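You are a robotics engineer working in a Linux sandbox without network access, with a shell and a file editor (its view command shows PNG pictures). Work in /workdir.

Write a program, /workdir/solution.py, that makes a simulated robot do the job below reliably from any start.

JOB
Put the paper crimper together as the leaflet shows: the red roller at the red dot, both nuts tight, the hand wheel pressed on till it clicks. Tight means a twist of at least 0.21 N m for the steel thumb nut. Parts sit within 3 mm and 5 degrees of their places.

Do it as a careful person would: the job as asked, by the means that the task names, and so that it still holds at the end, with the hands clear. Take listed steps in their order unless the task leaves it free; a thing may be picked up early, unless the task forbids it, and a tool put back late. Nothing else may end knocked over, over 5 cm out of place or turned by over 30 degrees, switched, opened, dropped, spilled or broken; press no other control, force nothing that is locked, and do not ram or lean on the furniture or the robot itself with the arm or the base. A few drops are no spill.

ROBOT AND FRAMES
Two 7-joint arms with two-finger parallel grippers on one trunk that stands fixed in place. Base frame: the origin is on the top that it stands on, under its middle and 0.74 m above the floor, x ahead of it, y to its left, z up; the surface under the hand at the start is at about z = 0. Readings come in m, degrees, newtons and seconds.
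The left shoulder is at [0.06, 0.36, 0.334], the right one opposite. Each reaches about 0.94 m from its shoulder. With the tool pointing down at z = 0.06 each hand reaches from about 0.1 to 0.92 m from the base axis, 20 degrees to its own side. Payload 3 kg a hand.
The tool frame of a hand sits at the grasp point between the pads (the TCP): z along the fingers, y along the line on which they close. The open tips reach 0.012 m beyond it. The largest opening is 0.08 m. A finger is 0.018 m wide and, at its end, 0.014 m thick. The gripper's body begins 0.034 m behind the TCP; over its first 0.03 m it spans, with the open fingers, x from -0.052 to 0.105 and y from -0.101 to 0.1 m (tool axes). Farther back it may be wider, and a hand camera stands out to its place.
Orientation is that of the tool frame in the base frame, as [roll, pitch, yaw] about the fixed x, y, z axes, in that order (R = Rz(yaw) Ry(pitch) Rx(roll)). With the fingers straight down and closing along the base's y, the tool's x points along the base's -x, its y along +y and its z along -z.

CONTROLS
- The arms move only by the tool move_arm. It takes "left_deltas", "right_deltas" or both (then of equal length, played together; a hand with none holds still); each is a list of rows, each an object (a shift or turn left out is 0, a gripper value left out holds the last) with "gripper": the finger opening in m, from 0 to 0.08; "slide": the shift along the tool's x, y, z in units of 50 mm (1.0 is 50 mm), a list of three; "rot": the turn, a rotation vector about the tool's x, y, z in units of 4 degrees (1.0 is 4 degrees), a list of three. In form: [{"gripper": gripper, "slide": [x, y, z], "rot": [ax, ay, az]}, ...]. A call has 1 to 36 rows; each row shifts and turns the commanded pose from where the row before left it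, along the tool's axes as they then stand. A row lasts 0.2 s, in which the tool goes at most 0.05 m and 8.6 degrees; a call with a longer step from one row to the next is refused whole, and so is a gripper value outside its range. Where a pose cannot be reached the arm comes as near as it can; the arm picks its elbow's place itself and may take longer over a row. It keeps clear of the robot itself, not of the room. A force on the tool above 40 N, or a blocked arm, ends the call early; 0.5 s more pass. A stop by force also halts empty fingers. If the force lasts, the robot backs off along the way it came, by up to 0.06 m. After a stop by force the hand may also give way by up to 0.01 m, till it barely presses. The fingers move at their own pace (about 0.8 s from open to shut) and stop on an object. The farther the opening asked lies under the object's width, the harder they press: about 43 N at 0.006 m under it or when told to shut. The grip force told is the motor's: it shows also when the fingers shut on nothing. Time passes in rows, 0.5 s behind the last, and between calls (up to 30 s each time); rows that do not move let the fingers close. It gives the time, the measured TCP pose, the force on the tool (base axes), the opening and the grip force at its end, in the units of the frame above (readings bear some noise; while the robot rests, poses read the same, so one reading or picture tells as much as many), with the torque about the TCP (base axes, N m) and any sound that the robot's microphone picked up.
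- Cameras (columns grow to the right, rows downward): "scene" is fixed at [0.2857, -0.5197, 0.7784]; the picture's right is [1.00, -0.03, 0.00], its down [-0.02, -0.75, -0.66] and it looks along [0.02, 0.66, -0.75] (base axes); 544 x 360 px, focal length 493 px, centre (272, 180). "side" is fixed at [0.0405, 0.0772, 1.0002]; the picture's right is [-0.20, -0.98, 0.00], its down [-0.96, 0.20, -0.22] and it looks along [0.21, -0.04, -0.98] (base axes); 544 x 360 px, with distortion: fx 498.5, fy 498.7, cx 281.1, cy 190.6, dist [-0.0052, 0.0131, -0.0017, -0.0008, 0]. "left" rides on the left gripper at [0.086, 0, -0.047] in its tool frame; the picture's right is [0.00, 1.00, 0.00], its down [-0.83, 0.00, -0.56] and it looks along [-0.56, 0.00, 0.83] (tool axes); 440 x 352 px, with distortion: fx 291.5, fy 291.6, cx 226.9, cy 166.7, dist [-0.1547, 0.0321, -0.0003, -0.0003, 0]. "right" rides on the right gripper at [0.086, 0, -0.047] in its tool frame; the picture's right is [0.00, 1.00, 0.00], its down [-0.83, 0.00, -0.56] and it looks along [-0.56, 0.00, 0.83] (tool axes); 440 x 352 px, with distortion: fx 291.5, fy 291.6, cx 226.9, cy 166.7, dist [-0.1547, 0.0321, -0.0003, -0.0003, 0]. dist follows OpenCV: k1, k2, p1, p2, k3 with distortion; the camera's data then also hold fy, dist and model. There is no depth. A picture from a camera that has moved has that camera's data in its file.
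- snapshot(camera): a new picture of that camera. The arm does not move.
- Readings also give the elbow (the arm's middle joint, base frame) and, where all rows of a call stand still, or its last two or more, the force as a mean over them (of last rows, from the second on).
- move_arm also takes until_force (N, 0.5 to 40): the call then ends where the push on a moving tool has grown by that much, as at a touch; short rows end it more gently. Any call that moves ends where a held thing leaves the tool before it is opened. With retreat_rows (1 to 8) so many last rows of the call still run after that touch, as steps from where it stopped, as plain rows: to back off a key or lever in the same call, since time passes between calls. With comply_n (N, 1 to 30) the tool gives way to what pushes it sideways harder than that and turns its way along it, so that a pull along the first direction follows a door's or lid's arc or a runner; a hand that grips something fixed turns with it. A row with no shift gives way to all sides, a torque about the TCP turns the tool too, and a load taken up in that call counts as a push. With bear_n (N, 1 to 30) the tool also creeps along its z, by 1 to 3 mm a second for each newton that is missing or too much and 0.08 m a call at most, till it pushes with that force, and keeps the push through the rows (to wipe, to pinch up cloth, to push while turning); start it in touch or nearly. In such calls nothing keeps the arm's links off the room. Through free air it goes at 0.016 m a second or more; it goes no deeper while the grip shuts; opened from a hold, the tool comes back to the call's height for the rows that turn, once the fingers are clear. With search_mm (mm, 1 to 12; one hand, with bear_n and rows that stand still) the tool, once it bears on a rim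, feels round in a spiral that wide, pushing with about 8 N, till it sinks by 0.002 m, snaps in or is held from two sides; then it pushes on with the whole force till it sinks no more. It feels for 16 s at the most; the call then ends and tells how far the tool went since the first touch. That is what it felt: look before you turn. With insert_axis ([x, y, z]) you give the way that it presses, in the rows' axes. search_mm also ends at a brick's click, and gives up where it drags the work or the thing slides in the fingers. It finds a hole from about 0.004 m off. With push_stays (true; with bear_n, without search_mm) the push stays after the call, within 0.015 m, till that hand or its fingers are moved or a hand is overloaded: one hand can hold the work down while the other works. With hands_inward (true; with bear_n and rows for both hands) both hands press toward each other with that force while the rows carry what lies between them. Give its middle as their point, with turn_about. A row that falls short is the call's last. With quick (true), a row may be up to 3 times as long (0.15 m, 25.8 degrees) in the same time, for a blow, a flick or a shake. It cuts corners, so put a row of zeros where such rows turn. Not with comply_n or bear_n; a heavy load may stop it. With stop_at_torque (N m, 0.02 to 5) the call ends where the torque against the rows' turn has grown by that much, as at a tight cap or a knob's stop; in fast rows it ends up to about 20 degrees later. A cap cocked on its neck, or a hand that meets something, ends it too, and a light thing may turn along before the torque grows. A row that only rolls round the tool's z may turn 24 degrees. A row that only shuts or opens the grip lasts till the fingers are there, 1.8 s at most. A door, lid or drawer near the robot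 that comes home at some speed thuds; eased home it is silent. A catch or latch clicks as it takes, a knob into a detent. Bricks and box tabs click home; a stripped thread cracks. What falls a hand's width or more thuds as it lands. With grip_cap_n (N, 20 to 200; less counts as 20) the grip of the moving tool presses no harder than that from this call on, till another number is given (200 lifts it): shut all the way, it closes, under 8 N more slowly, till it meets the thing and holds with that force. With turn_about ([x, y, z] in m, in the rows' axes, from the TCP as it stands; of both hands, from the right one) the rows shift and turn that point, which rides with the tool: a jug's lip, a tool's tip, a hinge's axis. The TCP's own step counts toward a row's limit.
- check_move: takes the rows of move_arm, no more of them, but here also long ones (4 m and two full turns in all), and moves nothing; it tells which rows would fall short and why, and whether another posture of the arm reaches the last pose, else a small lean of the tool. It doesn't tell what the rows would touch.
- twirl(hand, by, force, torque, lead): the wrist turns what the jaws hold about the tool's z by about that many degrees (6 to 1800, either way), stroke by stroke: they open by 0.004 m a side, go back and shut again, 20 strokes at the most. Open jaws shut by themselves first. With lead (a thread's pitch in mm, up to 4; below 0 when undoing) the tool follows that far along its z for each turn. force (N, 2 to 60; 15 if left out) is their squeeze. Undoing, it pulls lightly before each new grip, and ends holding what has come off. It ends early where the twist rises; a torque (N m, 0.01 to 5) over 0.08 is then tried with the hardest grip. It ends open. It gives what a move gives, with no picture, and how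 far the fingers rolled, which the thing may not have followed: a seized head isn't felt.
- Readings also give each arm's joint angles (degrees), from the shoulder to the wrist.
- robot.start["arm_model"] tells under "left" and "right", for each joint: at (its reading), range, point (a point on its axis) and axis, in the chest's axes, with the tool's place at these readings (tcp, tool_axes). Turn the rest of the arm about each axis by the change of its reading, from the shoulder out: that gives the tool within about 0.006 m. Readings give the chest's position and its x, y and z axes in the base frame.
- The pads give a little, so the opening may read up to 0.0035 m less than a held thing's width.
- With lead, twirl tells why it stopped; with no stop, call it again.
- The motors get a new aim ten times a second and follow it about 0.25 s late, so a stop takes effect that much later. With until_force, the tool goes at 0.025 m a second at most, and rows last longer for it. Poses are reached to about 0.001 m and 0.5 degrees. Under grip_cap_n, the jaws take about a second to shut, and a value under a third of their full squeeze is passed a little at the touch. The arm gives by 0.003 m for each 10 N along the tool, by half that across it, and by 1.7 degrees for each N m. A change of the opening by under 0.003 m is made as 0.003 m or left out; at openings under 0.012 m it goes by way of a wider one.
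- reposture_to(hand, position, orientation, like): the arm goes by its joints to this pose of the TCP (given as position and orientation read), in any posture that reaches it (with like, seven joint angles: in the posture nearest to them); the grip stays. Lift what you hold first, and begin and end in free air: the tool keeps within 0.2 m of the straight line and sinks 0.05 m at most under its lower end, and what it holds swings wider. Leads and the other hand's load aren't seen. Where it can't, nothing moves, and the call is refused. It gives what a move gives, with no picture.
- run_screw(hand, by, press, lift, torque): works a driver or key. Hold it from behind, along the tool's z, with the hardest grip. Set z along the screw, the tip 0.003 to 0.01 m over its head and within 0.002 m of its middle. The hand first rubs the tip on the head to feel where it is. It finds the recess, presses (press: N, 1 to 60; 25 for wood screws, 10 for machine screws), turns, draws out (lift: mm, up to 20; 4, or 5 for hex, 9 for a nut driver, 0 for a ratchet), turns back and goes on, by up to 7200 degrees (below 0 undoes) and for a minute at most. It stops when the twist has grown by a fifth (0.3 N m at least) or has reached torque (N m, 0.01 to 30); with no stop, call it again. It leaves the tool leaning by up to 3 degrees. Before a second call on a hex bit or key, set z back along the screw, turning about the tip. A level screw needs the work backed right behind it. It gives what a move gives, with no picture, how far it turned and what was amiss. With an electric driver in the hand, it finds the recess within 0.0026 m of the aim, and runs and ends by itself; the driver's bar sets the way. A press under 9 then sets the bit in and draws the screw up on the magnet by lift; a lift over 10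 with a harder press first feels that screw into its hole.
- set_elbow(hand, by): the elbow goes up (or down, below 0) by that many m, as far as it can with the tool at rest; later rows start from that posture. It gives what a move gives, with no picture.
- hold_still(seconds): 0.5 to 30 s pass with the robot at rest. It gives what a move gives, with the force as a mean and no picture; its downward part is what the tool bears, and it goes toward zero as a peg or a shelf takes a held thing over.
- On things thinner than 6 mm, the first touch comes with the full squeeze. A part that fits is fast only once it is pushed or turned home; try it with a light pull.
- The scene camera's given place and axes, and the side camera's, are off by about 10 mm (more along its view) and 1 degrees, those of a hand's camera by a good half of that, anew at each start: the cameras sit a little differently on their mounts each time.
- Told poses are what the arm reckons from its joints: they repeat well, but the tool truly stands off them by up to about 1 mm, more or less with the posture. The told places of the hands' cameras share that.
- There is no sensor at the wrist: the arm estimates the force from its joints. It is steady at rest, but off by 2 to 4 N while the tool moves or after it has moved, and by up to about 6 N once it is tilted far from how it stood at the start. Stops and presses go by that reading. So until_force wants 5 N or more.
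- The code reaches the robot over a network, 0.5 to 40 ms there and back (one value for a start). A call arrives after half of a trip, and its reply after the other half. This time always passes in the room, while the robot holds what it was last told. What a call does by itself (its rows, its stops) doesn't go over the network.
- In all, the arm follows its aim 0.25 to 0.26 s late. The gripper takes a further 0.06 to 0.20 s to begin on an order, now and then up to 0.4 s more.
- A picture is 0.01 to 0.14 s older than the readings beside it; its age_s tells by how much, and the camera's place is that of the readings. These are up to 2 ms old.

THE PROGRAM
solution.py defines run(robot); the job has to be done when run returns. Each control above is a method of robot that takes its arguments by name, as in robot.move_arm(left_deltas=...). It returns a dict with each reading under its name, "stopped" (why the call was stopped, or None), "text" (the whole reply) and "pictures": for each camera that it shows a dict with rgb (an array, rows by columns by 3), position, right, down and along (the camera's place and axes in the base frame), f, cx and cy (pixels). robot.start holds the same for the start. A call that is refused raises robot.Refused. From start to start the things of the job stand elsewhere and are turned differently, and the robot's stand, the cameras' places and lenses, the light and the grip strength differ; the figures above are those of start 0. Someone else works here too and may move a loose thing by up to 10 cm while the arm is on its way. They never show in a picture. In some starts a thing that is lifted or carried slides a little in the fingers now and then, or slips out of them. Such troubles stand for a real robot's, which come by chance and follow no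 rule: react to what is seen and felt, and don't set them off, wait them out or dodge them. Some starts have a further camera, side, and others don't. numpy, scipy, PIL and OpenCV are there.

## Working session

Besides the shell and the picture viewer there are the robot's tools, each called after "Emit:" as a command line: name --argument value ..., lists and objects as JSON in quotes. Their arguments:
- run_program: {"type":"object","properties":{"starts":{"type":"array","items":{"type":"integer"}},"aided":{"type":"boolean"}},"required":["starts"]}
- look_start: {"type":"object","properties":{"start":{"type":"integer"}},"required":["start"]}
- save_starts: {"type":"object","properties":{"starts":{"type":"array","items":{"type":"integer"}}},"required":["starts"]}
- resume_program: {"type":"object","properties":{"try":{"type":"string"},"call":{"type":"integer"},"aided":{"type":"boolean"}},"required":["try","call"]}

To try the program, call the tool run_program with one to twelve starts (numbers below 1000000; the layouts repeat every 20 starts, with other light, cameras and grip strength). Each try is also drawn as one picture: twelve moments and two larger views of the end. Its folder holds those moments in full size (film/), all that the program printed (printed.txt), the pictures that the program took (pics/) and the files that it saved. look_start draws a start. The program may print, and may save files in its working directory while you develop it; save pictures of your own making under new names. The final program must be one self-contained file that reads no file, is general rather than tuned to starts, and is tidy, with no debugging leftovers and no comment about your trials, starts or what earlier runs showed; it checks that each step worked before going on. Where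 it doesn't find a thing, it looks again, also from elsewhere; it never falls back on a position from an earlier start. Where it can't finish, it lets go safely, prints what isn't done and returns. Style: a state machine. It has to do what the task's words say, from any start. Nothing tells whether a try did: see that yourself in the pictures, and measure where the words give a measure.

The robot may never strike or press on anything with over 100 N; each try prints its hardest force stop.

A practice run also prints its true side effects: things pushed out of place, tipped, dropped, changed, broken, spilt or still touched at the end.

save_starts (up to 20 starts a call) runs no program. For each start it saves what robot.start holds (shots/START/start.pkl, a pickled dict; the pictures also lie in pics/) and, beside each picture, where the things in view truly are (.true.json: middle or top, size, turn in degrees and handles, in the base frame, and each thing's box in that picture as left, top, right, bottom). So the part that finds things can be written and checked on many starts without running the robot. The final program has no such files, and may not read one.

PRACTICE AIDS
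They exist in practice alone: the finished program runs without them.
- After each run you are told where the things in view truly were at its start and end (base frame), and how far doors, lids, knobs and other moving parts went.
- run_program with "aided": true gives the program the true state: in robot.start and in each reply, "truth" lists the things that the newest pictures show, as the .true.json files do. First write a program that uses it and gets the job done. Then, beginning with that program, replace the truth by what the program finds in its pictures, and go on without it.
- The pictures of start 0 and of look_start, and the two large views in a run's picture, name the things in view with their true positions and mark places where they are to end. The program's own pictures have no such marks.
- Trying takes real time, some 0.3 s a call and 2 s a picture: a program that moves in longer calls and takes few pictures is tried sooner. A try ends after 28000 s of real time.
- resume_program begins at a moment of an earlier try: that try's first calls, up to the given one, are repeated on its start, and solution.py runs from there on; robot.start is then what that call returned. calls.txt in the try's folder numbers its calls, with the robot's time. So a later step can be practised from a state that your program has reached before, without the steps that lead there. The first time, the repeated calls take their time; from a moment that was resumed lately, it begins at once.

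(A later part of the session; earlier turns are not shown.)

Emit:
run_program --starts '[63,86,95,90,60,61,62,64,65,67,68,71]' --aided true

```text
start 63: the program ran to its end; ended at 1232 s after 576 calls; force stops 0; side effects: none; picture: runs/047_start63/film.png
truly, at the start (base frame, m): brass bush middle [0.275, 0.255, 0.008], turned -58.0 degrees; brass bush middle [0.472, 0.151, 0.008], turned 93.0 degrees; spacer sleeve middle [0.491, 0.42, 0.066], turned -98.0 degrees; idle roller middle [0.428, 0.267, 0.055], turned 3.0 degrees; brass bush middle [0.415, 0.144, 0.026], turned 54.0 degrees; brass bush middle [0.439, 0.189, 0.026], turned -82.0 degrees; spacer sleeve middle [0.491, -0.102, 0.066], turned -82.0 degrees; drive roller middle [0.473, 0.082, 0.062], turned -95.0 degrees; bearing plate middle [0.227, 0.289, 0.005], turned 80.0 degrees; steel thumb nut middle [0.349, 0.387, 0.009], turned -178.0 degrees; steel thumb nut middle [0.251, -0.008, 0.009], turned -80.0 degrees; hand wheel middle [0.499, 0.253, 0.014], turned -10.0 degrees; paper crimper leaflet middle [0.646, 0.189, 0.133], turned -89.0 degrees; parts block middle [0.456, -0.075, 0.022], turned -82.0 degrees; parts block middle [0.456, 0.393, 0.022], turned -98.0 degrees; heart tile middle [0.378, -0.183, 0.013], turned -86.0 degrees
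truly, at the end (base frame, m): brass bush middle [0.409, 0.191, 0.109], turned -26.0 degrees; brass bush middle [0.408, 0.16, 0.109], turned 142.0 degrees; spacer sleeve middle [0.408, 0.241, 0.058], turned -71.0 degrees; idle roller middle [0.409, 0.19, 0.062], turned 63.0 degrees; brass bush middle [0.408, 0.159, 0.019], turned 4.0 degrees; brass bush middle [0.408, 0.19, 0.019], turned -111.0 degrees; spacer sleeve middle [0.408, 0.108, 0.058], turned -32.0 degrees; drive roller middle [0.408, 0.16, 0.069], turned -95.0 degrees; bearing plate middle [0.408, 0.175, 0.103], turned 90.0 degrees; steel thumb nut middle [0.408, 0.241, 0.117], turned 157.0 degrees; steel thumb nut middle [0.408, 0.109, 0.117], turned -100.0 degrees; hand wheel middle [0.408, 0.16, 0.133], turned 133.0 degrees
lower bush: in place
lower bush: in place
red roller: in place
idle roller: in place
sleeve: in place
sleeve: in place
carry: the plate is not in the hand
plate: in place
upper bush: in place
upper bush: in place
thumb nut: in place
carry: the nut is not in the hand
carry: the nut is not in the hand
thumb nut: in place
hand wheel: in place
The crimper is put together.

start 86: the program ran to its end; ended at 1887 s after 915 calls; force stops 0; side effects: none; picture: runs/047_start86/film.png
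truly, at the start (base frame, m): brass bush middle [0.339, 0.073, 0.026], turned -96.0 degrees; brass bush middle [0.325, 0.216, 0.008], turned 31.0 degrees; spacer sleeve middle [0.42, 0.324, 0.066], turned -87.0 degrees; idle roller middle [0.493, 0.354, 0.055], turned -18.0 degrees; brass bush middle [0.202, -0.097, 0.008], turned -28.0 degrees; brass bush middle [0.328, 0.013, 0.026], turned -115.0 degrees; spacer sleeve middle [0.335, -0.202, 0.066], turned -89.0 degrees; drive roller middle [0.397, 0.003, 0.062], turned -90.0 degrees; bearing plate middle [0.17, 0.092, 0.005], turned 33.0 degrees; steel thumb nut middle [0.197, 0.24, 0.009], turned -135.0 degrees; steel thumb nut middle [0.314, -0.061, 0.009], turned -125.0 degrees; hand wheel middle [0.421, 0.17, 0.014], turned -165.0 degrees; paper crimper leaflet middle [0.582, 0.067, 0.133], turned -88.0 degrees; parts block middle [0.391, 0.291, 0.022], turned -87.0 degrees; parts block middle [0.304, -0.171, 0.022], turned -89.0 degrees
truly, at the end (base frame, m): brass bush middle [0.359, 0.06, 0.109], turned -43.0 degrees; brass bush middle [0.359, 0.091, 0.109], turned 125.0 degrees; spacer sleeve middle [0.358, 0.142, 0.058], turned -136.0 degrees; idle roller middle [0.358, 0.092, 0.062], turned -138.0 degrees; brass bush middle [0.358, 0.06, 0.019], turned 143.0 degrees; brass bush middle [0.358, 0.091, 0.019], turned 45.0 degrees; spacer sleeve middle [0.358, 0.009, 0.058], turned 141.0 degrees; drive roller middle [0.358, 0.06, 0.069], turned -90.0 degrees; bearing plate middle [0.358, 0.076, 0.103], turned -90.0 degrees; steel thumb nut middle [0.358, 0.141, 0.117], turned -91.0 degrees; steel thumb nut middle [0.358, 0.009, 0.117], turned 179.0 degrees; hand wheel middle [0.358, 0.06, 0.133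], turned -155.0 degrees
approach: the bush is no longer where it was
lower bush: in place
lower bush: in place
carry: the red roller is not in the hand
red roller: in place
idle roller: in place
sleeve: in place
sleeve: in place
plate: in place
carry: the bush is not in the hand
upper bush: in place
upper bush: in place
carry: the nut is not in the hand
thumb nut: in place
thumb nut: in place
hand wheel: in place
The crimper is put together.

start 95: the program ran to its end; ended at 1663 s after 870 calls; force stops 0; side effects: none; picture: runs/047_start95/film.png
truly, at the start (base frame, m): brass bush middle [0.183, 0.08, 0.008], turned -61.0 degrees; brass bush middle [0.494, 0.243, 0.008], turned 102.0 degrees; spacer sleeve middle [0.377, 0.362, 0.066], turned -77.0 degrees; idle roller middle [0.391, 0.302, 0.061], turned -77.0 degrees; brass bush middle [0.335, -0.071, 0.008], turned -28.0 degrees; brass bush middle [0.276, 0.008, 0.018], turned 41.0 degrees; spacer sleeve middle [0.468, -0.085, 0.066], turned -87.0 degrees; drive roller middle [0.569, -0.033, 0.015], turned -87.0 degrees; bearing plate middle [0.226, 0.013, 0.005], turned -18.0 degrees; steel thumb nut middle [0.204, 0.225, 0.009], turned 3.0 degrees; steel thumb nut middle [0.48, 0.064, 0.009], turned -16.0 degrees; hand wheel middle [0.478, 0.158, 0.014], turned -75.0 degrees; paper crimper leaflet middle [0.638, 0.248, 0.133], turned -93.0 degrees; parts block middle [0.354, 0.325, 0.022], turned -77.0 degrees; parts block middle [0.436, -0.056, 0.022], turned -87.0 degrees
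truly, at the end (base frame, m): brass bush middle [0.183, 0.08, 0.008], turned -61.0 degrees; brass bush middle [0.385, 0.136, 0.029], turned 120.0 degrees; spacer sleeve middle [0.377, 0.362, 0.066], turned -77.0 degrees; idle roller middle [0.433, 0.151, 0.033], turned -137.0 degrees; brass bush middle [0.408, 0.109, 0.019], turned 44.0 degrees; brass bush middle [0.57, -0.14, 0.008], turned -134.0 degrees; spacer sleeve middle [0.468, -0.085, 0.066], turned -87.0 degrees; drive roller middle [0.408, 0.109, 0.069], turned 2.0 degrees; bearing plate middle [0.226, 0.013, 0.005], turned -18.0 degrees; steel thumb nut middle [0.204, 0.225, 0.009], turned 3.0 degrees; steel thumb nut middle [0.48, 0.064, 0.009], turned -16.0 degrees; hand wheel middle [0.478, 0.159, 0.014], turned -75.0 degrees
carry: the bush is not in the hand
lower bush: in place
lower bush: in place
red roller: in place
carry: the idle roller is not in the hand
carry: the bush is not in the hand
Not done: lower bush, idle roller, sleeve, sleeve, plate, upper bush, upper bush, thumb nut, thumb nut, hand wheel.

start 90: the program ran to its end; ended at 1264 s after 604 calls; force stops 0; side effects: none; picture: runs/047_start90/film.png
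truly, at the start (base frame, m): brass bush middle [0.317, -0.052, 0.008], turned -26.0 degrees; brass bush middle [0.304, 0.081, 0.008], turned 54.0 degrees; spacer sleeve middle [0.436, 0.327, 0.066], turned -87.0 degrees; idle roller middle [0.402, 0.13, 0.055], turned -94.0 degrees; brass bush middle [0.485, -0.215, 0.008], turned -177.0 degrees; brass bush middle [0.227, -0.125, 0.008], turned -26.0 degrees; spacer sleeve middle [0.45, -0.134, 0.066], turned -75.0 degrees; drive roller middle [0.453, 0.007, 0.062], turned 157.0 degrees; bearing plate middle [0.245, 0.256, 0.005], turned 123.0 degrees; steel thumb nut middle [0.194, 0.053, 0.009], turned -84.0 degrees; steel thumb nut middle [0.147, -0.002, 0.009], turned -179.0 degrees; hand wheel middle [0.447, 0.07, 0.014], turned 92.0 degrees; paper crimper leaflet middle [0.601, 0.087, 0.133], turned -90.0 degrees; brass thumb nut middle [0.458, -0.33, 0.009], turned 90.0 degrees; parts block middle [0.407, 0.294, 0.022], turned -87.0 degrees; fondant embosser leaflet middle [0.589, -0.545, 0.133], turned -90.0 degrees
truly, at the end (base frame, m): brass bush middle [0.358, 0.09, 0.019], turned -157.0 degrees; brass bush middle [0.358, 0.06, 0.019], turned 163.0 degrees; spacer sleeve middle [0.358, 0.009, 0.058], turned -36.0 degrees; idle roller middle [0.358, 0.09, 0.062], turned -26.0 degrees; brass bush middle [0.358, 0.059, 0.109], turned -180.0 degrees; brass bush middle [0.358, 0.091, 0.109], turned 114.0 degrees; spacer sleeve middle [0.358, 0.141, 0.058], turned -41.0 degrees; drive roller middle [0.358, 0.059, 0.069], turned 157.0 degrees; bearing plate middle [0.358, 0.075, 0.103], turned 90.0 degrees; steel thumb nut middle [0.358, 0.009, 0.117], turned -152.0 degrees; steel thumb nut middle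 [0.358, 0.141, 0.117], turned -12.0 degrees; hand wheel middle [0.358, 0.059, 0.133], turned -88.0 degrees
lower bush: in place
lower bush: in place
carry: the red roller is not in the hand
red roller: in place
carry: the idle roller is not in the hand
idle roller: in place
sleeve: in place
carry: the sleeve is not in the hand
sleeve: in place
approach: the plate is no longer where it was
plate: in place
upper bush: in place
upper bush: in place
thumb nut: in place
thumb nut: in place
hand wheel: in place
The crimper is put together.

start 60: the program ran to its end; ended at 1371 s after 558 calls; force stops 0; side effects: none; picture: runs/047_start60/film.png
truly, at the start (base frame, m): brass bush middle [0.299, 0.037, 0.026], turned 121.0 degrees; brass bush middle [0.245, 0.252, 0.008], turned -53.0 degrees; spacer sleeve middle [0.403, 0.319, 0.066], turned -89.0 degrees; idle roller middle [0.392, 0.102, 0.055], turned 166.0 degrees; brass bush middle [0.139, 0.121, 0.008], turned -125.0 degrees; brass bush middle [0.312, 0.104, 0.026], turned 16.0 degrees; spacer sleeve middle [0.356, -0.188, 0.066], turned -91.0 degrees; drive roller middle [0.324, -0.067, 0.062], turned -95.0 degrees; bearing plate middle [0.136, -0.014, 0.005], turned -123.0 degrees; steel thumb nut middle [0.255, 0.141, 0.009], turned -146.0 degrees; steel thumb nut middle [0.236, -0.04, 0.009], turned 131.0 degrees; hand wheel middle [0.391, 0.013, 0.014], turned -32.0 degrees; paper crimper leaflet middle [0.544, 0.085, 0.133], turned -91.0 degrees; parts block middle [0.372, 0.288, 0.022], turned -89.0 degrees; parts block middle [0.326, -0.157, 0.022], turned -91.0 degrees; brass thumb nut middle [0.408, -0.33, 0.009], turned 90.0 degrees
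truly, at the end (base frame, m): brass bush middle [0.308, 0.091, 0.019], turned -77.0 degrees; brass bush middle [0.308, 0.091, 0.109], turned -135.0 degrees; spacer sleeve middle [0.308, 0.01, 0.058], turned -38.0 degrees; idle roller middle [0.307, 0.091, 0.062], turned 44.0 degrees; brass bush middle [0.308, 0.06, 0.109], turned 23.0 degrees; brass bush middle [0.308, 0.06, 0.019], turned -168.0 degrees; spacer sleeve middle [0.308, 0.141, 0.058], turned -59.0 degrees; drive roller middle [0.308, 0.06, 0.069], turned -117.0 degrees; bearing plate middle [0.308, 0.076, 0.103], turned 90.0 degrees; steel thumb nut middle [0.308, 0.141, 0.117], turned -96.0 degrees; steel thumb nut middle [0.308, 0.009, 0.117], turned 100.0 degrees; hand wheel middle [0.308, 0.06, 0.133], turned 178.0 degrees
lower bush: in place
lower bush: in place
carry: the red roller is not in the hand
approach: the right hand does not get down (it would fall short)
red roller: in place
idle roller: in place
carry: the nut is not in the hand
sleeve: in place
sleeve: in place
plate: in place
upper bush: in place
upper bush: in place
thumb nut: in place
thumb nut: in place
hand wheel: in place
The crimper is put together.

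start 61: the program ran to its end; ended at 1252 s after 574 calls; force stops 0; side effects: none; picture: runs/047_start61/film.png
truly, at the start (base frame, m): brass bush middle [0.378, -0.003, 0.008], turned -138.0 degrees; brass bush middle [0.281, 0.294, 0.026], turned -114.0 degrees; spacer sleeve middle [0.429, 0.414, 0.066], turned -63.0 degrees; idle roller middle [0.353, 0.253, 0.055], turned -15.0 degrees; brass bush middle [0.313, 0.08, 0.008], turned 52.0 degrees; brass bush middle [0.466, 0.127, 0.008], turned 35.0 degrees; spacer sleeve middle [0.486, -0.125, 0.066], turned -91.0 degrees; drive roller middle [0.505, 0.08, 0.062], turned 88.0 degrees; bearing plate middle [0.18, -0.016, 0.005], turned -29.0 degrees; steel thumb nut middle [0.279, 0.287, 0.009], turned 23.0 degrees; steel thumb nut middle [0.341, -0.057, 0.009], turned 97.0 degrees; hand wheel middle [0.495, 0.191, 0.014], turned -9.0 degrees; parts block middle [0.415, 0.372, 0.022], turned -63.0 degrees; paper crimper leaflet middle [0.642, 0.167, 0.133], turned -91.0 degrees; parts block middle [0.455, -0.094, 0.022], turned -91.0 degrees; brass thumb nut middle [0.508, -0.28, 0.009], turned 90.0 degrees
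truly, at the end (base frame, m): brass bush middle [0.408, 0.14, 0.019], turned -58.0 degrees; brass bush middle [0.408, 0.11, 0.019], turned -26.0 degrees; spacer sleeve middle [0.407, 0.191, 0.058], turned -33.0 degrees; idle roller middle [0.407, 0.14, 0.062], turned 55.0 degrees; brass bush middle [0.408, 0.11, 0.109], turned 90.0 degrees; brass bush middle [0.407, 0.141, 0.109], turned 103.0 degrees; spacer sleeve middle [0.408, 0.059, 0.058], turned -40.0 degrees; drive roller middle [0.407, 0.11, 0.069], turned 88.0 degrees; bearing plate middle [0.408, 0.125, 0.103], turned -90.0 degrees; steel thumb nut middle [0.408, 0.191, 0.117], turned -22.0 degrees; steel thumb nut middle [0.408, 0.059, 0.117], turned 66.0 degrees; hand wheel middle [0.407, 0.11, 0.133], turned 130.0 degrees
lower bush: in place
lower bush: in place
red roller: in place
carry: the idle roller is not in the hand
carry: the idle roller is not in the hand
idle roller: in place
sleeve: in place
sleeve: in place
plate: in place
upper bush: in place
upper bush: in place
thumb nut: in place
thumb nut: in place
hand wheel: in place
The crimper is put together.

start 62: the program ran to its end; ended at 1108 s after 449 calls; force stops 0; side effects: none; picture: runs/047_start62/film.png
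truly, at the start (base frame, m): brass bush middle [0.294, 0.239, 0.008], turned -37.0 degrees; brass bush middle [0.311, 0.343, 0.008], turned -34.0 degrees; spacer sleeve middle [0.463, 0.335, 0.066], turned -73.0 degrees; idle roller middle [0.481, 0.276, 0.061], turned -73.0 degrees; brass bush middle [0.558, -0.193, 0.008], turned 5.0 degrees; brass bush middle [0.41, 0.109, 0.026], turned -33.0 degrees; spacer sleeve middle [0.476, -0.163, 0.066], turned -102.0 degrees; drive roller middle [0.489, -0.103, 0.068], turned -102.0 degrees; bearing plate middle [0.169, -0.02, 0.005], turned -156.0 degrees; steel thumb nut middle [0.472, 0.154, 0.009], turned -165.0 degrees; steel thumb nut middle [0.303, -0.048, 0.009], turned 103.0 degrees; hand wheel middle [0.494, 0.029, 0.014], turned 113.0 degrees; paper crimper leaflet middle [0.642, 0.076, 0.133], turned -90.0 degrees; parts block middle [0.452, -0.127, 0.022], turned -102.0 degrees; parts block middle [0.443, 0.296, 0.022], turned -73.0 degrees; brass thumb nut middle [0.508, -0.33, 0.009], turned 90.0 degrees
truly, at the end (base frame, m): brass bush middle [0.409, 0.091, 0.109], turned 3.0 degrees; brass bush middle [0.408, 0.091, 0.019], turned -174.0 degrees; spacer sleeve middle [0.408, 0.141, 0.058], turned 135.0 degrees; idle roller middle [0.408, 0.091, 0.062], turned -3.0 degrees; brass bush middle [0.408, 0.059, 0.109], turned 24.0 degrees; brass bush middle [0.408, 0.059, 0.019], turned 86.0 degrees; spacer sleeve middle [0.408, 0.008, 0.058], turned -53.0 degrees; drive roller middle [0.408, 0.059, 0.069], turned -102.0 degrees; bearing plate middle [0.408, 0.075, 0.103], turned -90.0 degrees; steel thumb nut middle [0.408, 0.141, 0.117], turned 65.0 degrees; steel thumb nut middle [0.408, 0.009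, 0.117], turned 79.0 degrees; hand wheel middle [0.408, 0.059, 0.133], turned -37.0 degrees
lower bush: in place
lower bush: in place
red roller: in place
idle roller: in place
sleeve: in place
sleeve: in place
carry: the plate is not in the hand
plate: in place
upper bush: in place
upper bush: in place
thumb nut: in place
carry: the nut is not in the hand
thumb nut: in place
hand wheel: in place
The crimper is put together.

start 64: the program ran to its end; ended at 2053 s after 956 calls; force stops 0; side effects: none; picture: runs/047_start64/film.png
truly, at the start (base frame, m): brass bush middle [0.23, -0.013, 0.008], turned 151.0 degrees; brass bush middle [0.253, 0.044, 0.008], turned -15.0 degrees; spacer sleeve middle [0.497, 0.333, 0.066], turned -108.0 degrees; idle roller middle [0.363, 0.209, 0.055], turned 4.0 degrees; brass bush middle [0.34, 0.095, 0.008], turned 7.0 degrees; brass bush middle [0.39, 0.14, 0.026], turned 163.0 degrees; spacer sleeve middle [0.426, -0.165, 0.066], turned -74.0 degrees; drive roller middle [0.399, -0.025, 0.066], turned 76.0 degrees; bearing plate middle [0.255, 0.231, 0.005], turned 118.0 degrees; steel thumb nut middle [0.329, 0.367, 0.009], turned -8.0 degrees; steel thumb nut middle [0.318, 0.007, 0.009], turned -175.0 degrees; hand wheel middle [0.487, 0.048, 0.014], turned 132.0 degrees; paper crimper leaflet middle [0.649, 0.086, 0.133], turned -91.0 degrees; parts block middle [0.458, 0.314, 0.022], turned -108.0 degrees; parts block middle [0.388, -0.144, 0.022], turned -74.0 degrees; brass thumb nut middle [0.508, -0.33, 0.009], turned 90.0 degrees
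truly, at the end (base frame, m): brass bush middle [0.408, 0.059, 0.019], turned -100.0 degrees; brass bush middle [0.495, -0.11, 0.008], turned 135.0 degrees; spacer sleeve middle [0.408, 0.141, 0.058], turned -88.0 degrees; idle roller middle [0.407, 0.09, 0.062], turned 74.0 degrees; brass bush middle [0.408, 0.09, 0.019], turned -153.0 degrees; brass bush middle [0.255, 0.115, 0.008], turned 15.0 degrees; spacer sleeve middle [0.408, 0.008, 0.058], turned -42.0 degrees; drive roller middle [0.408, 0.06, 0.069], turned 56.0 degrees; bearing plate middle [0.408, 0.075, 0.103], turned 90.0 degrees; steel thumb nut middle [0.329, 0.367, 0.009], turned -8.0 degrees; steel thumb nut middle [0.318, 0.007, 0.009], turned -175.0 degrees; hand wheel middle [0.487, 0.048, 0.014], turned 132.0 degrees
approach: the bush is no longer where it was
lower bush: in place
lower bush: in place
red roller: in place
idle roller: in place
carry: the sleeve is not in the hand
sleeve: in place
carry: the plate is not in the hand
approach: the hand wheel is no longer where it was
carry: the bush is not in the hand
carry: the right arm was stopped on its way (stopped (right hand): the held thing left the tool; the commanded pose is now the measured one)
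Not done: lower bush, red roller, sleeve, sleeve, plate, upper bush, upper bush, thumb nut, thumb nut, hand wheel.

start 65: the program ran to its end; ended at 968 s after 425 calls; force stops 0; side effects: none; picture: runs/047_start65/film.png
truly, at the start (base frame, m): brass bush middle [0.242, 0.1, 0.008], turned 8.0 degrees; brass bush middle [0.322, 0.333, 0.008], turned 40.0 degrees; spacer sleeve middle [0.399, 0.297, 0.066], turned -88.0 degrees; idle roller middle [0.454, 0.146, 0.055], turned -38.0 degrees; brass bush middle [0.487, -0.241, 0.008], turned -168.0 degrees; brass bush middle [0.321, -0.085, 0.008], turned -56.0 degrees; spacer sleeve middle [0.479, -0.166, 0.066], turned -90.0 degrees; drive roller middle [0.508, -0.056, 0.062], turned 149.0 degrees; bearing plate middle [0.184, 0.052, 0.005], turned -31.0 degrees; steel thumb nut middle [0.301, 0.097, 0.009], turned 110.0 degrees; steel thumb nut middle [0.299, 0.04, 0.009], turned 94.0 degrees; hand wheel middle [0.478, 0.019, 0.014], turned -26.0 degrees; parts block middle [0.448, -0.135, 0.022], turned -90.0 degrees; paper crimper leaflet middle [0.642, 0.127, 0.133], turned -89.0 degrees; heart tile middle [0.378, -0.283, 0.013], turned -86.0 degrees; brass thumb nut middle [0.508, -0.33, 0.009], turned 90.0 degrees
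truly, at the end (base frame, m): brass bush middle [0.408, 0.091, 0.109], turned 59.0 degrees; brass bush middle [0.408, 0.059, 0.019], turned 0.0 degrees; spacer sleeve middle [0.408, 0.142, 0.058], turned -57.0 degrees; idle roller middle [0.408, 0.091, 0.062], turned 32.0 degrees; brass bush middle [0.408, 0.059, 0.109], turned 172.0 degrees; brass bush middle [0.408, 0.091, 0.019], turned 4.0 degrees; spacer sleeve middle [0.408, 0.009, 0.058], turned -41.0 degrees; drive roller middle [0.408, 0.059, 0.069], turned 148.0 degrees; bearing plate middle [0.408, 0.076, 0.103], turned -90.0 degrees; steel thumb nut middle [0.408, 0.009, 0.117], turned 82.0 degrees; steel thumb nut middle [0.408, 0.141, 0.117], turned 69.0 degrees; hand wheel middle [0.408, 0.059, 0.133], turned -176.0 degrees
lower bush: in place
lower bush: in place
red roller: in place
idle roller: in place
sleeve: in place
sleeve: in place
plate: in place
upper bush: in place
upper bush: in place
thumb nut: in place
carry: the nut is not in the hand
thumb nut: in place
hand wheel: in place
The crimper is put together.

start 67: the program ran to its end; ended at 2216 s after 1104 calls; force stops 1, the hardest at 40 N; side effects: none; picture: runs/047_start67/film.png
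truly, at the start (base frame, m): brass bush middle [0.307, 0.115, 0.008], turned 106.0 degrees; brass bush middle [0.31, 0.241, 0.008], turned 10.0 degrees; spacer sleeve middle [0.475, 0.311, 0.066], turned -91.0 degrees; idle roller middle [0.58, 0.37, 0.055], turned -168.0 degrees; brass bush middle [0.287, 0.177, 0.008], turned -121.0 degrees; brass bush middle [0.238, -0.084, 0.008], turned 175.0 degrees; spacer sleeve middle [0.452, -0.182, 0.066], turned -100.0 degrees; drive roller middle [0.487, -0.028, 0.015], turned -90.0 degrees; bearing plate middle [0.255, 0.306, 0.005], turned -102.0 degrees; steel thumb nut middle [0.334, 0.163, 0.009], turned 169.0 degrees; steel thumb nut middle [0.256, -0.037, 0.009], turned 58.0 degrees; hand wheel middle [0.488, 0.139, 0.014], turned -105.0 degrees; paper crimper leaflet middle [0.641, 0.07, 0.133], turned -89.0 degrees; parts block middle [0.444, 0.281, 0.022], turned -91.0 degrees; brass thumb nut middle [0.508, -0.33, 0.009], turned 90.0 degrees; parts block middle [0.427, -0.146, 0.022], turned -100.0 degrees
truly, at the end (base frame, m): brass bush middle [0.408, 0.059, 0.109], turned -31.0 degrees; brass bush middle [0.408, 0.059, 0.019], turned 84.0 degrees; spacer sleeve middle [0.408, 0.01, 0.058], turned 138.0 degrees; idle roller middle [0.408, 0.091, 0.062], turned 82.0 degrees; brass bush middle [0.408, 0.091, 0.019], turned 119.0 degrees; brass bush middle [0.408, 0.091, 0.109], turned 122.0 degrees; spacer sleeve middle [0.408, 0.141, 0.058], turned 155.0 degrees; drive roller middle [0.408, 0.059, 0.069], turned 166.0 degrees; bearing plate middle [0.408, 0.075, 0.103], turned -90.0 degrees; steel thumb nut middle [0.408, 0.141, 0.117], turned -96.0 degrees; steel thumb nut middle [0.408, 0.009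, 0.117], turned 109.0 degrees; hand wheel middle [0.408, 0.059, 0.133], turned 45.0 degrees
lower bush: in place
lower bush: in place
carry: the red roller is not in the hand
carry: the red roller is not in the hand
red roller: in place
idle roller: in place
carry: the sleeve is not in the hand
sleeve: in place
lay: the left hand does not get down (stopped in row 5 (left hand): the held thing left the tool; the commanded pose is now the measured one)
grasp: the left hand does not get up (stopped in row 6 (left hand): the held thing left the tool; the commanded pose is now the measured one)
sleeve: in place
plate: in place
upper bush: in place
carry: the left hand did not arrive (stopped in row 4 (left hand): the held thing left the tool; the commanded pose is now the measured one)
upper bush: in place
grasp: the left hand does not get up (stopped in row 6 (left hand): the held thing left the tool; the commanded pose is now the measured one)
thumb nut: in place
grasp: the left hand does not get up (stopped in row 7 (left hand): the held thing left the tool; the commanded pose is now the measured one)
thumb nut: in place
hand wheel: in place
The crimper is put together.

start 68: the program ran to its end; ended at 1238 s after 560 calls; force stops 0; side effects: none; picture: runs/047_start68/film.png
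truly, at the start (base frame, m): brass bush middle [0.244, 0.315, 0.008], turned -178.0 degrees; brass bush middle [0.464, 0.102, 0.008], turned 26.0 degrees; spacer sleeve middle [0.461, 0.447, 0.066], turned -86.0 degrees; idle roller middle [0.377, 0.322, 0.055], turned -77.0 degrees; brass bush middle [0.299, -0.063, 0.008], turned -12.0 degrees; brass bush middle [0.327, -0.009, 0.008], turned 12.0 degrees; spacer sleeve middle [0.468, -0.103, 0.066], turned -96.0 degrees; drive roller middle [0.473, 0.032, 0.062], turned 44.0 degrees; bearing plate middle [0.226, 0.12, 0.005], turned -122.0 degrees; steel thumb nut middle [0.317, 0.428, 0.009], turned -171.0 degrees; steel thumb nut middle [0.317, -0.083, 0.009], turned 19.0 degrees; hand wheel middle [0.488, 0.187, 0.014], turned -79.0 degrees; paper crimper leaflet middle [0.645, 0.179, 0.133], turned -92.0 degrees; parts block middle [0.44, -0.069, 0.022], turned -96.0 degrees; parts block middle [0.432, 0.414, 0.022], turned -86.0 degrees; heart tile middle [0.378, -0.183, 0.013], turned -86.0 degrees
truly, at the end (base frame, m): brass bush middle [0.408, 0.191, 0.109], turned -128.0 degrees; brass bush middle [0.408, 0.16, 0.019], turned 35.0 degrees; spacer sleeve middle [0.408, 0.241, 0.058], turned -56.0 degrees; idle roller middle [0.408, 0.19, 0.062], turned -7.0 degrees; brass bush middle [0.408, 0.16, 0.109], turned -82.0 degrees; brass bush middle [0.408, 0.19, 0.019], turned -110.0 degrees; spacer sleeve middle [0.408, 0.109, 0.058], turned -51.0 degrees; drive roller middle [0.408, 0.16, 0.069], turned 44.0 degrees; bearing plate middle [0.408, 0.175, 0.103], turned -90.0 degrees; steel thumb nut middle [0.408, 0.241, 0.117], turned -156.0 degrees; steel thumb nut middle [0.408, 0.109, 0.117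], turned -9.0 degrees; hand wheel middle [0.408, 0.16, 0.133], turned 91.0 degrees
lower bush: in place
lower bush: in place
red roller: in place
idle roller: in place
carry: the sleeve is not in the hand
sleeve: in place
plate: in place
upper bush: in place
upper bush: in place
carry: the nut is not in the hand
thumb nut: in place
carry: the nut is not in the hand
thumb nut: in place
hand wheel: in place
The crimper is put together.

start 71: the program ran to its end; ended at 1269 s after 632 calls; force stops 0; side effects: none; picture: runs/047_start71/film.png
truly, at the start (base frame, m): brass bush middle [0.224, -0.009, 0.009], turned -123.0 degrees; brass bush middle [0.325, 0.34, 0.008], turned -160.0 degrees; spacer sleeve middle [0.461, 0.317, 0.066], turned -92.0 degrees; idle roller middle [0.556, 0.252, 0.055], turned -160.0 degrees; brass bush middle [0.261, -0.102, 0.008], turned 80.0 degrees; brass bush middle [0.35, -0.146, 0.008], turned 112.0 degrees; spacer sleeve middle [0.472, -0.165, 0.066], turned -107.0 degrees; drive roller middle [0.504, 0.074, 0.062], turned 81.0 degrees; bearing plate middle [0.352, 0.44, 0.005], turned 168.0 degrees; steel thumb nut middle [0.311, 0.08, 0.009], turned 88.0 degrees; steel thumb nut middle [0.224, 0.014, 0.009], turned -115.0 degrees; hand wheel middle [0.493, 0.16, 0.014], turned 177.0 degrees; paper crimper leaflet middle [0.637, -0.008, 0.133], turned -90.0 degrees; parts block middle [0.429, 0.287, 0.022], turned -92.0 degrees; parts block middle [0.451, -0.126, 0.022], turned -107.0 degrees; brass thumb nut middle [0.508, -0.33, 0.009], turned 90.0 degrees
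truly, at the end (base frame, m): brass bush middle [0.408, 0.091, 0.109], turned 52.0 degrees; brass bush middle [0.408, 0.059, 0.019], turned -91.0 degrees; spacer sleeve middle [0.408, 0.009, 0.058], turned 121.0 degrees; idle roller middle [0.408, 0.091, 0.062], turned 92.0 degrees; brass bush middle [0.408, 0.059, 0.109], turned -61.0 degrees; brass bush middle [0.408, 0.091, 0.019], turned -111.0 degrees; spacer sleeve middle [0.408, 0.141, 0.058], turned -76.0 degrees; drive roller middle [0.407, 0.059, 0.069], turned 81.0 degrees; bearing plate middle [0.408, 0.075, 0.103], turned 90.0 degrees; steel thumb nut middle [0.408, 0.009, 0.117], turned 63.0 degrees; steel thumb nut middle [0.408, 0.141, 0.117], turned -137.0 degrees; hand wheel middle [0.407, 0.059, 0.133], turned -49.0 degrees
carry: the bush is not in the hand
lower bush: in place
lower bush: in place
red roller: in place
carry: the idle roller is not in the hand
carry: the idle roller is not in the hand
sleeve: in place
sleeve: in place
plate: in place
upper bush: in place
upper bush: in place
thumb nut: in place
thumb nut: in place
carry: the left hand did not arrive (stopped in row 5 (left hand): the held thing left the tool; the commanded pose is now the measured one)
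hand wheel: in place
The crimper is put together.
```

```bash
cd /workdir && ls && wc -l src/* && cat build.sh && ls runs | tail -30
```

```text
__pycache__
build.sh
cal.pkl
cam.py
data.py
dev.py
dev_collect.py
dims.py
draw.py
drops.py
dry.py
dry2.py
ed.py
ex0.py
ex1.py
k.py
lg.sh
lib0.py
mont.py
o1
o2
pics
rl.py
runs
shots
show.py
solution.py
src
src_ctx3
src_ctx5
start0
t1.py
t10.py
t11.py
t12.py
t13.py
t14.py
t2.py
t20.py
t21.py
t22.py
t23.py
t24.py
t25.py
t26.py
t27.py
t28.py
t29.py
t3.py
t30.py
t31.py
t32.py
t33.py
t34.py
t35.py
t36.py
t37.py
t38.py
t39.py
t4.py
t40.py
t41.py
t42.py
t43.py
t44.py
t45.py
t46.py
t47.py
t48.py
t49.py
t5.py
t50.py
t51.py
t52.py
t53.py
t54.py
t55.py
t56.py
t6.py
t7.py
t8.py
t9.py
t_kin.py
truth.py
tw.sh
unused.py
v
why.py
   110 src/00_head.py
    32 src/05_dims.py
   147 src/10_view.py
   195 src/15_shapes.py
   147 src/20_fit.py
   316 src/25_find.py
    85 src/40_kin.py
   124 src/45_arm.py
   147 src/50_room.py
   231 src/55_plan.py
    82 src/60_travel.py
   219 src/70_bench.py
   187 src/75_errands.py
   414 src/80_job.py
  2436 total
#!/bin/sh
cd /workdir; cat src/*.py > k.py; cp k.py solution.py
for f in "$@"; do cat $f >> solution.py; done
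python -m py_compile solution.py && echo built
045_start48
045_start53
045_start58
045_start66
045_start75
045_start77
046_start40
046_start41
046_start42
046_start43
046_start44
046_start45
046_start47
046_start50
046_start54
046_start56
046_start59
046_start70
047_start60
047_start61
047_start62
047_start63
047_start64
047_start65
047_start67
047_start68
047_start71
047_start86
047_start90
047_start95
```

```bash
cd /workdir && cat src/70_bench*
```

```text
# ---------------------------------------------------------------- what is known of the bench

@dataclass(frozen=True)
class Seat:
    """The place of a part in the crimper: x along the base and the height of its middle, in mm.

    A part that has to be fastened first comes to rest higher by slack.
    """

    label: str
    shape: Shape
    x: float
    height: float
    slack: float = 0.0


# The leaflet's steps in their order; within a step the order is free.
STEPS = [[Seat("lower bush", BUSH, x, 19) for x in (-15.5, 15.5)],
         [Seat("red roller", DRIVE, -15.5, 69)],
         [Seat("idle roller", IDLER, 15.5, 62)],
         [Seat("sleeve", SLEEVE, x, 58) for x in (-66, 66)],
         [Seat("plate", PLATE, 0, 103)],
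         [Seat("upper bush", BUSH, x, 109) for x in (-15.5, 15.5)],
         [Seat("thumb nut", NUT, x, 117, 7.3) for x in (-66, 66)],
         [Seat("hand wheel", WHEEL, -15.5, 132.9, 1.2)]]
SEATS = [seat for step in STEPS for seat in step]


class Bench:
    """The things on the bench, as far as the pictures have shown them."""

    def __init__(self):
        self.things = []
        self.base = None
        self.dot_seen = False
        self.clutter = NO_POINTS
        self.walls = np.array(NEAREST_WALLS)
        self.backdrop = None
        self.refuted = []

    def others(self, *left_out):
        return [thing for thing in self.things if thing not in left_out]

    def loose(self, shape=None):
        return [thing for thing in self.things
                if thing.shape in KIT and not thing.fixed and shape in (None, thing.shape)]

    def around(self, things=None):
        skins = [thing.skin for thing in (self.things if things is None else things)]
        return Surroundings(np.vstack([self.clutter, *skins]), self.walls, self.backdrop)

    def seated(self, seat):
        """The part as it is to sit in the crimper."""
        place = self.base.pose.place(seat.x * MM * X) * (1, 1, 0) + seat.height * MM * Z
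        return Thing(seat.shape, Pose(place, self.base.pose.R), fixed=True, score=1.0)

    def occupant(self, seat):
        place = self.seated(seat).pose.p
        return next((thing for thing in self.things if thing.fixed and thing.shape is seat.shape
                     and np.linalg.norm(thing.pose.p - place) < 0.01), None)

    def is_started(self, thing, seat):
        """Whether a loose part already stands on a seat on which it has to be fastened."""
        offset = thing.pose.p - self.seated(seat).pose.p
        return seat.slack > 0 and upright(thing) and flat(offset) < 4 * MM and abs(offset[2]) < (seat.slack + 4) * MM

    def open_seats(self):
        """The seats that are still empty in the first step that has any."""
        return next(filter(None, ([seat for seat in step if not self.occupant(seat)] for step in STEPS)), [])

    def learn(self, views):
        """Finds what stands fast, and from that how the cameras sit. Tells whether the base was found."""
        mounts = list(dict.fromkeys(view.mount for view in views))
        for mount in mounts:
            mount.grey = np.median([view.table_colour() for view in views if view.mount is mount], axis=0)
        pairs = [[base, *guess_slabs(views, PLATE, [base])] for base in guess_slabs(views, BASE, (), 2)]
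        if not pairs:
            return False
        slabs = max(pairs, key=lambda pair: sum(slab.score for slab in pair)) + guess_slabs(views, BLOCK, (), 2)
        for mount in mounts:
            trial = [replace(slab) for slab in slabs]
            fit(trial, [on_floor()] * len(trial), [view for view in views if view.mount is mount], trial,
                (12, 8, 5, 3, 2, 1.5, 1, 1), mount)
        fit(trial, [on_floor()] * len(trial), views, trial)
        for slab in trial:
            slab.score = agreement(slab, views, trial)
        if trial[0].score < BELIEVED:
            return False
        self.base = replace(trial[0], fixed=True)
        self.things = [self.base] + [slab for slab in trial[1:] if slab.score > BELIEVED]
        leaflet = find_leaflet(views, self.base, self.things)
        self.things.append(leaflet)
        self.walls = np.array([leaflet.skin[:, 0].max() + 5 * MM, find_wall(views, self.things)])
        self.backdrop = Surroundings(leaflet.skin, self.walls)
        return True

    def check(self, views):
        """Fits the loose things that the pictures show, and forgets those that are gone. Gives these."""
        gone = []
        for thing in [thing for thing in self.things if not thing.fixed]:
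            others = self.others(thing)
            clear = [view for view in views if shown(thing, view, others)]
            if not clear:
                continue
            trial, clear = replace(thing), best_views(thing, clear, others, 5)
            fit([trial], [on_floor()], clear, others)
            score = likeness(trial, clear, others)
            if score < SUSPECTED / 2 or max(score, agreement(trial, clear, others)) < 0.9 * SUSPECTED:
                gone.append(thing)
            elif len(clear) > 2:
                thing.pose = trial.pose
        self.things = self.others(*gone)
        return [thing for thing in gone if thing.believed]

    def check_crimper(self, views):
        """Forgets the seated parts that have left their seats, and takes in those that have fallen into theirs.

        Of these, one that has to be fastened or may sit askew counts as loose.
        """
        for thing in filter(None, map(self.occupant, SEATS)):
            clear = [view for view in views if shown(thing, view, self.things)]
            if len(clear) > 2 and seating(thing, clear, self.things) < SUSPECTED / 2:
                self.things.remove(thing)
        for seat in self.open_seats():
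            home = self.seated(seat)
            trials = [replace(home, pose=home.pose.shifted(rise * MM * Z))
                      for rise in np.linspace(0, seat.slack, 1 + int(seat.slack / 3))]
            for trial in trials:
                trial.score = seating(trial, views, self.things)
            part = max(trials, key=lambda trial: trial.score)
            part.fixed = not seat.slack and (part.score > SURE or not part.shape.is_small)
            part.inspected = seat.slack > 0
            if part.score > BELIEVED and self.missing(part.shape) and not overlaps(part, self.loose()):
                self.things.append(part)

    def missing(self, shape):
        return {BLOCK: 2, **KIT}[shape] - sum(thing.shape is shape and thing.believed for thing in self.things)

    def complete(self, views):
        """Looks for the red dot and for the parts that are not known yet, or only suspected."""
        self.things = [thing for thing in self.things if thing.fixed or thing.believed]
        for shape in filter(self.missing, (BLOCK, *KIT)):
            refuted = [other.pose.p for other in self.refuted if other.shape is shape]
            found = [thing for thing in find_parts(views, shape, self.things, self.missing(shape) + len(refuted))
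                     if thing.score > SURE or all(flat(place - thing.pose.p) > 0.012 for place in refuted)]
            self.things += found[:self.missing(shape)]
        for sleeve in self.loose(SLEEVE):
            peg = replace(resting(PEG, sleeve.pose.p, sleeve.foot), fixed=True)
            if upright(sleeve) and sleeve.foot > 0.02 and not overlaps_peg(peg, self.things):
                self.things.append(peg)
        self.clutter = apart_from(self.clutter, [thing for thing in self.things if thing.believed])
        self.look_for_dot(views)

    def refute(self, things):
        """Forgets some things, and takes nothing at their places for such a part again unless it is sure."""
        self.things = self.others(*things)
        self.refuted += things

    def look_for_dot(self, views):
        side = None if self.dot_seen else find_dot(views, self.base, self.things)
        if side == 1:
            self.base.pose = Pose(self.base.pose.p, self.base.pose.R @ about(Z, 180))
        self.dot_seen = self.dot_seen or side is not None

    def resting_on(self, thing):
        """The loose parts that lie on the thing."""
        return [other for other in self.loose() if other is not thing and other.foot > thing.pose.p[2]
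                and level_gaps(other.skin, thing.skin).min() < 3 * MM]

    def blocking(self, seat):
        """The loose parts that are in the way of a seat's part."""
        part = self.seated(seat)
        return [other for other in self.loose()
                if other.top > part.foot and level_gaps(other.skin, part.skin).min() < 2 * MM]

    def free_places(self, thing, count=8):
        """Some places on the bare table with much room around them, neither at the crimper nor far off."""
        places = GRID[::6, ::6].reshape(-1, 3)
        taken = np.vstack([self.clutter, *[other.skin for other in self.others(thing)]])
        room = np.minimum(level_gaps(places, taken), (self.walls - places[:, :2]).min(1) - 0.1)
        room = np.minimum(room, np.minimum(level_gaps(places, self.base.skin) - 0.04, places[:, 0] - 0.14))
        room[np.linalg.norm(places - self.base.pose.p, axis=1) > 0.33] = 0.0
        worth = np.minimum(room, 0.08) - 0.08 * np.linalg.norm(places - thing.pose.p, axis=1)
        worth[room < np.linalg.norm(thing.shape.skin[:, :2], axis=1).max() + 0.012] = -np.inf
        chosen = []
        while len(chosen) < count and worth.max() > -np.inf:
            chosen.append(places[worth.argmax()])
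            worth[np.linalg.norm(places - chosen[-1], axis=1) < 0.08] = -np.inf
        return chosen

    def free_holes(self, roller):
        """The mouths of the parts blocks' empty holes; for a roller that stands, those well away from it."""
        blocks = [thing for thing in self.things if thing.shape is BLOCK]
        taken = np.vstack([other.skin for other in self.others(roller, *blocks)])
        mouths = (block.pose.place((x, y, BLOCK.half)) for block in blocks for x, y, _ in BLOCK.holes)
        return [mouth for mouth in mouths if level_gaps(mouth[None], taken)[0] > roller.shape.radius + 5 * MM
                and not (upright(roller) and flat(mouth - roller.pose.p) < 0.1)]


def overlaps_peg(peg, things):
    return any(thing.shape is PEG and flat(thing.pose.p - peg.pose.p) < 0.01 for thing in things)


def seating(thing, views, others):
    """From 0 to 1: how well the pictures show the thing at its pose, within what a seat allows."""
    trial, views = replace(thing), best_views(thing, views, others, 5)
    others = [other for other in others if other is not thing]
    fit([trial], [freedom(np.eye(3) * 1.5 * MM, [X, Y])], views, others)
    return likeness(trial, views, others) if trial.pose.apart(thing.pose)[0] < 3 * MM else 0.0


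def sag(thing, view):
    """How far a held thing has slid down in the fingers, by the picture of that hand's camera."""
    drops, across = np.arange(-2, 12, 0.5) * MM, view.tool.R[:, 1]
    match = [max(agreement(replace(thing, pose=thing.pose.shifted(aside * MM * across - drop * Z)), [view])
                 for aside in (-0.5, 0, 0.5)) for drop in drops]
    return drops[np.argmax(match)] if max(match) > np.median(match) + 0.08 else 0.0
```

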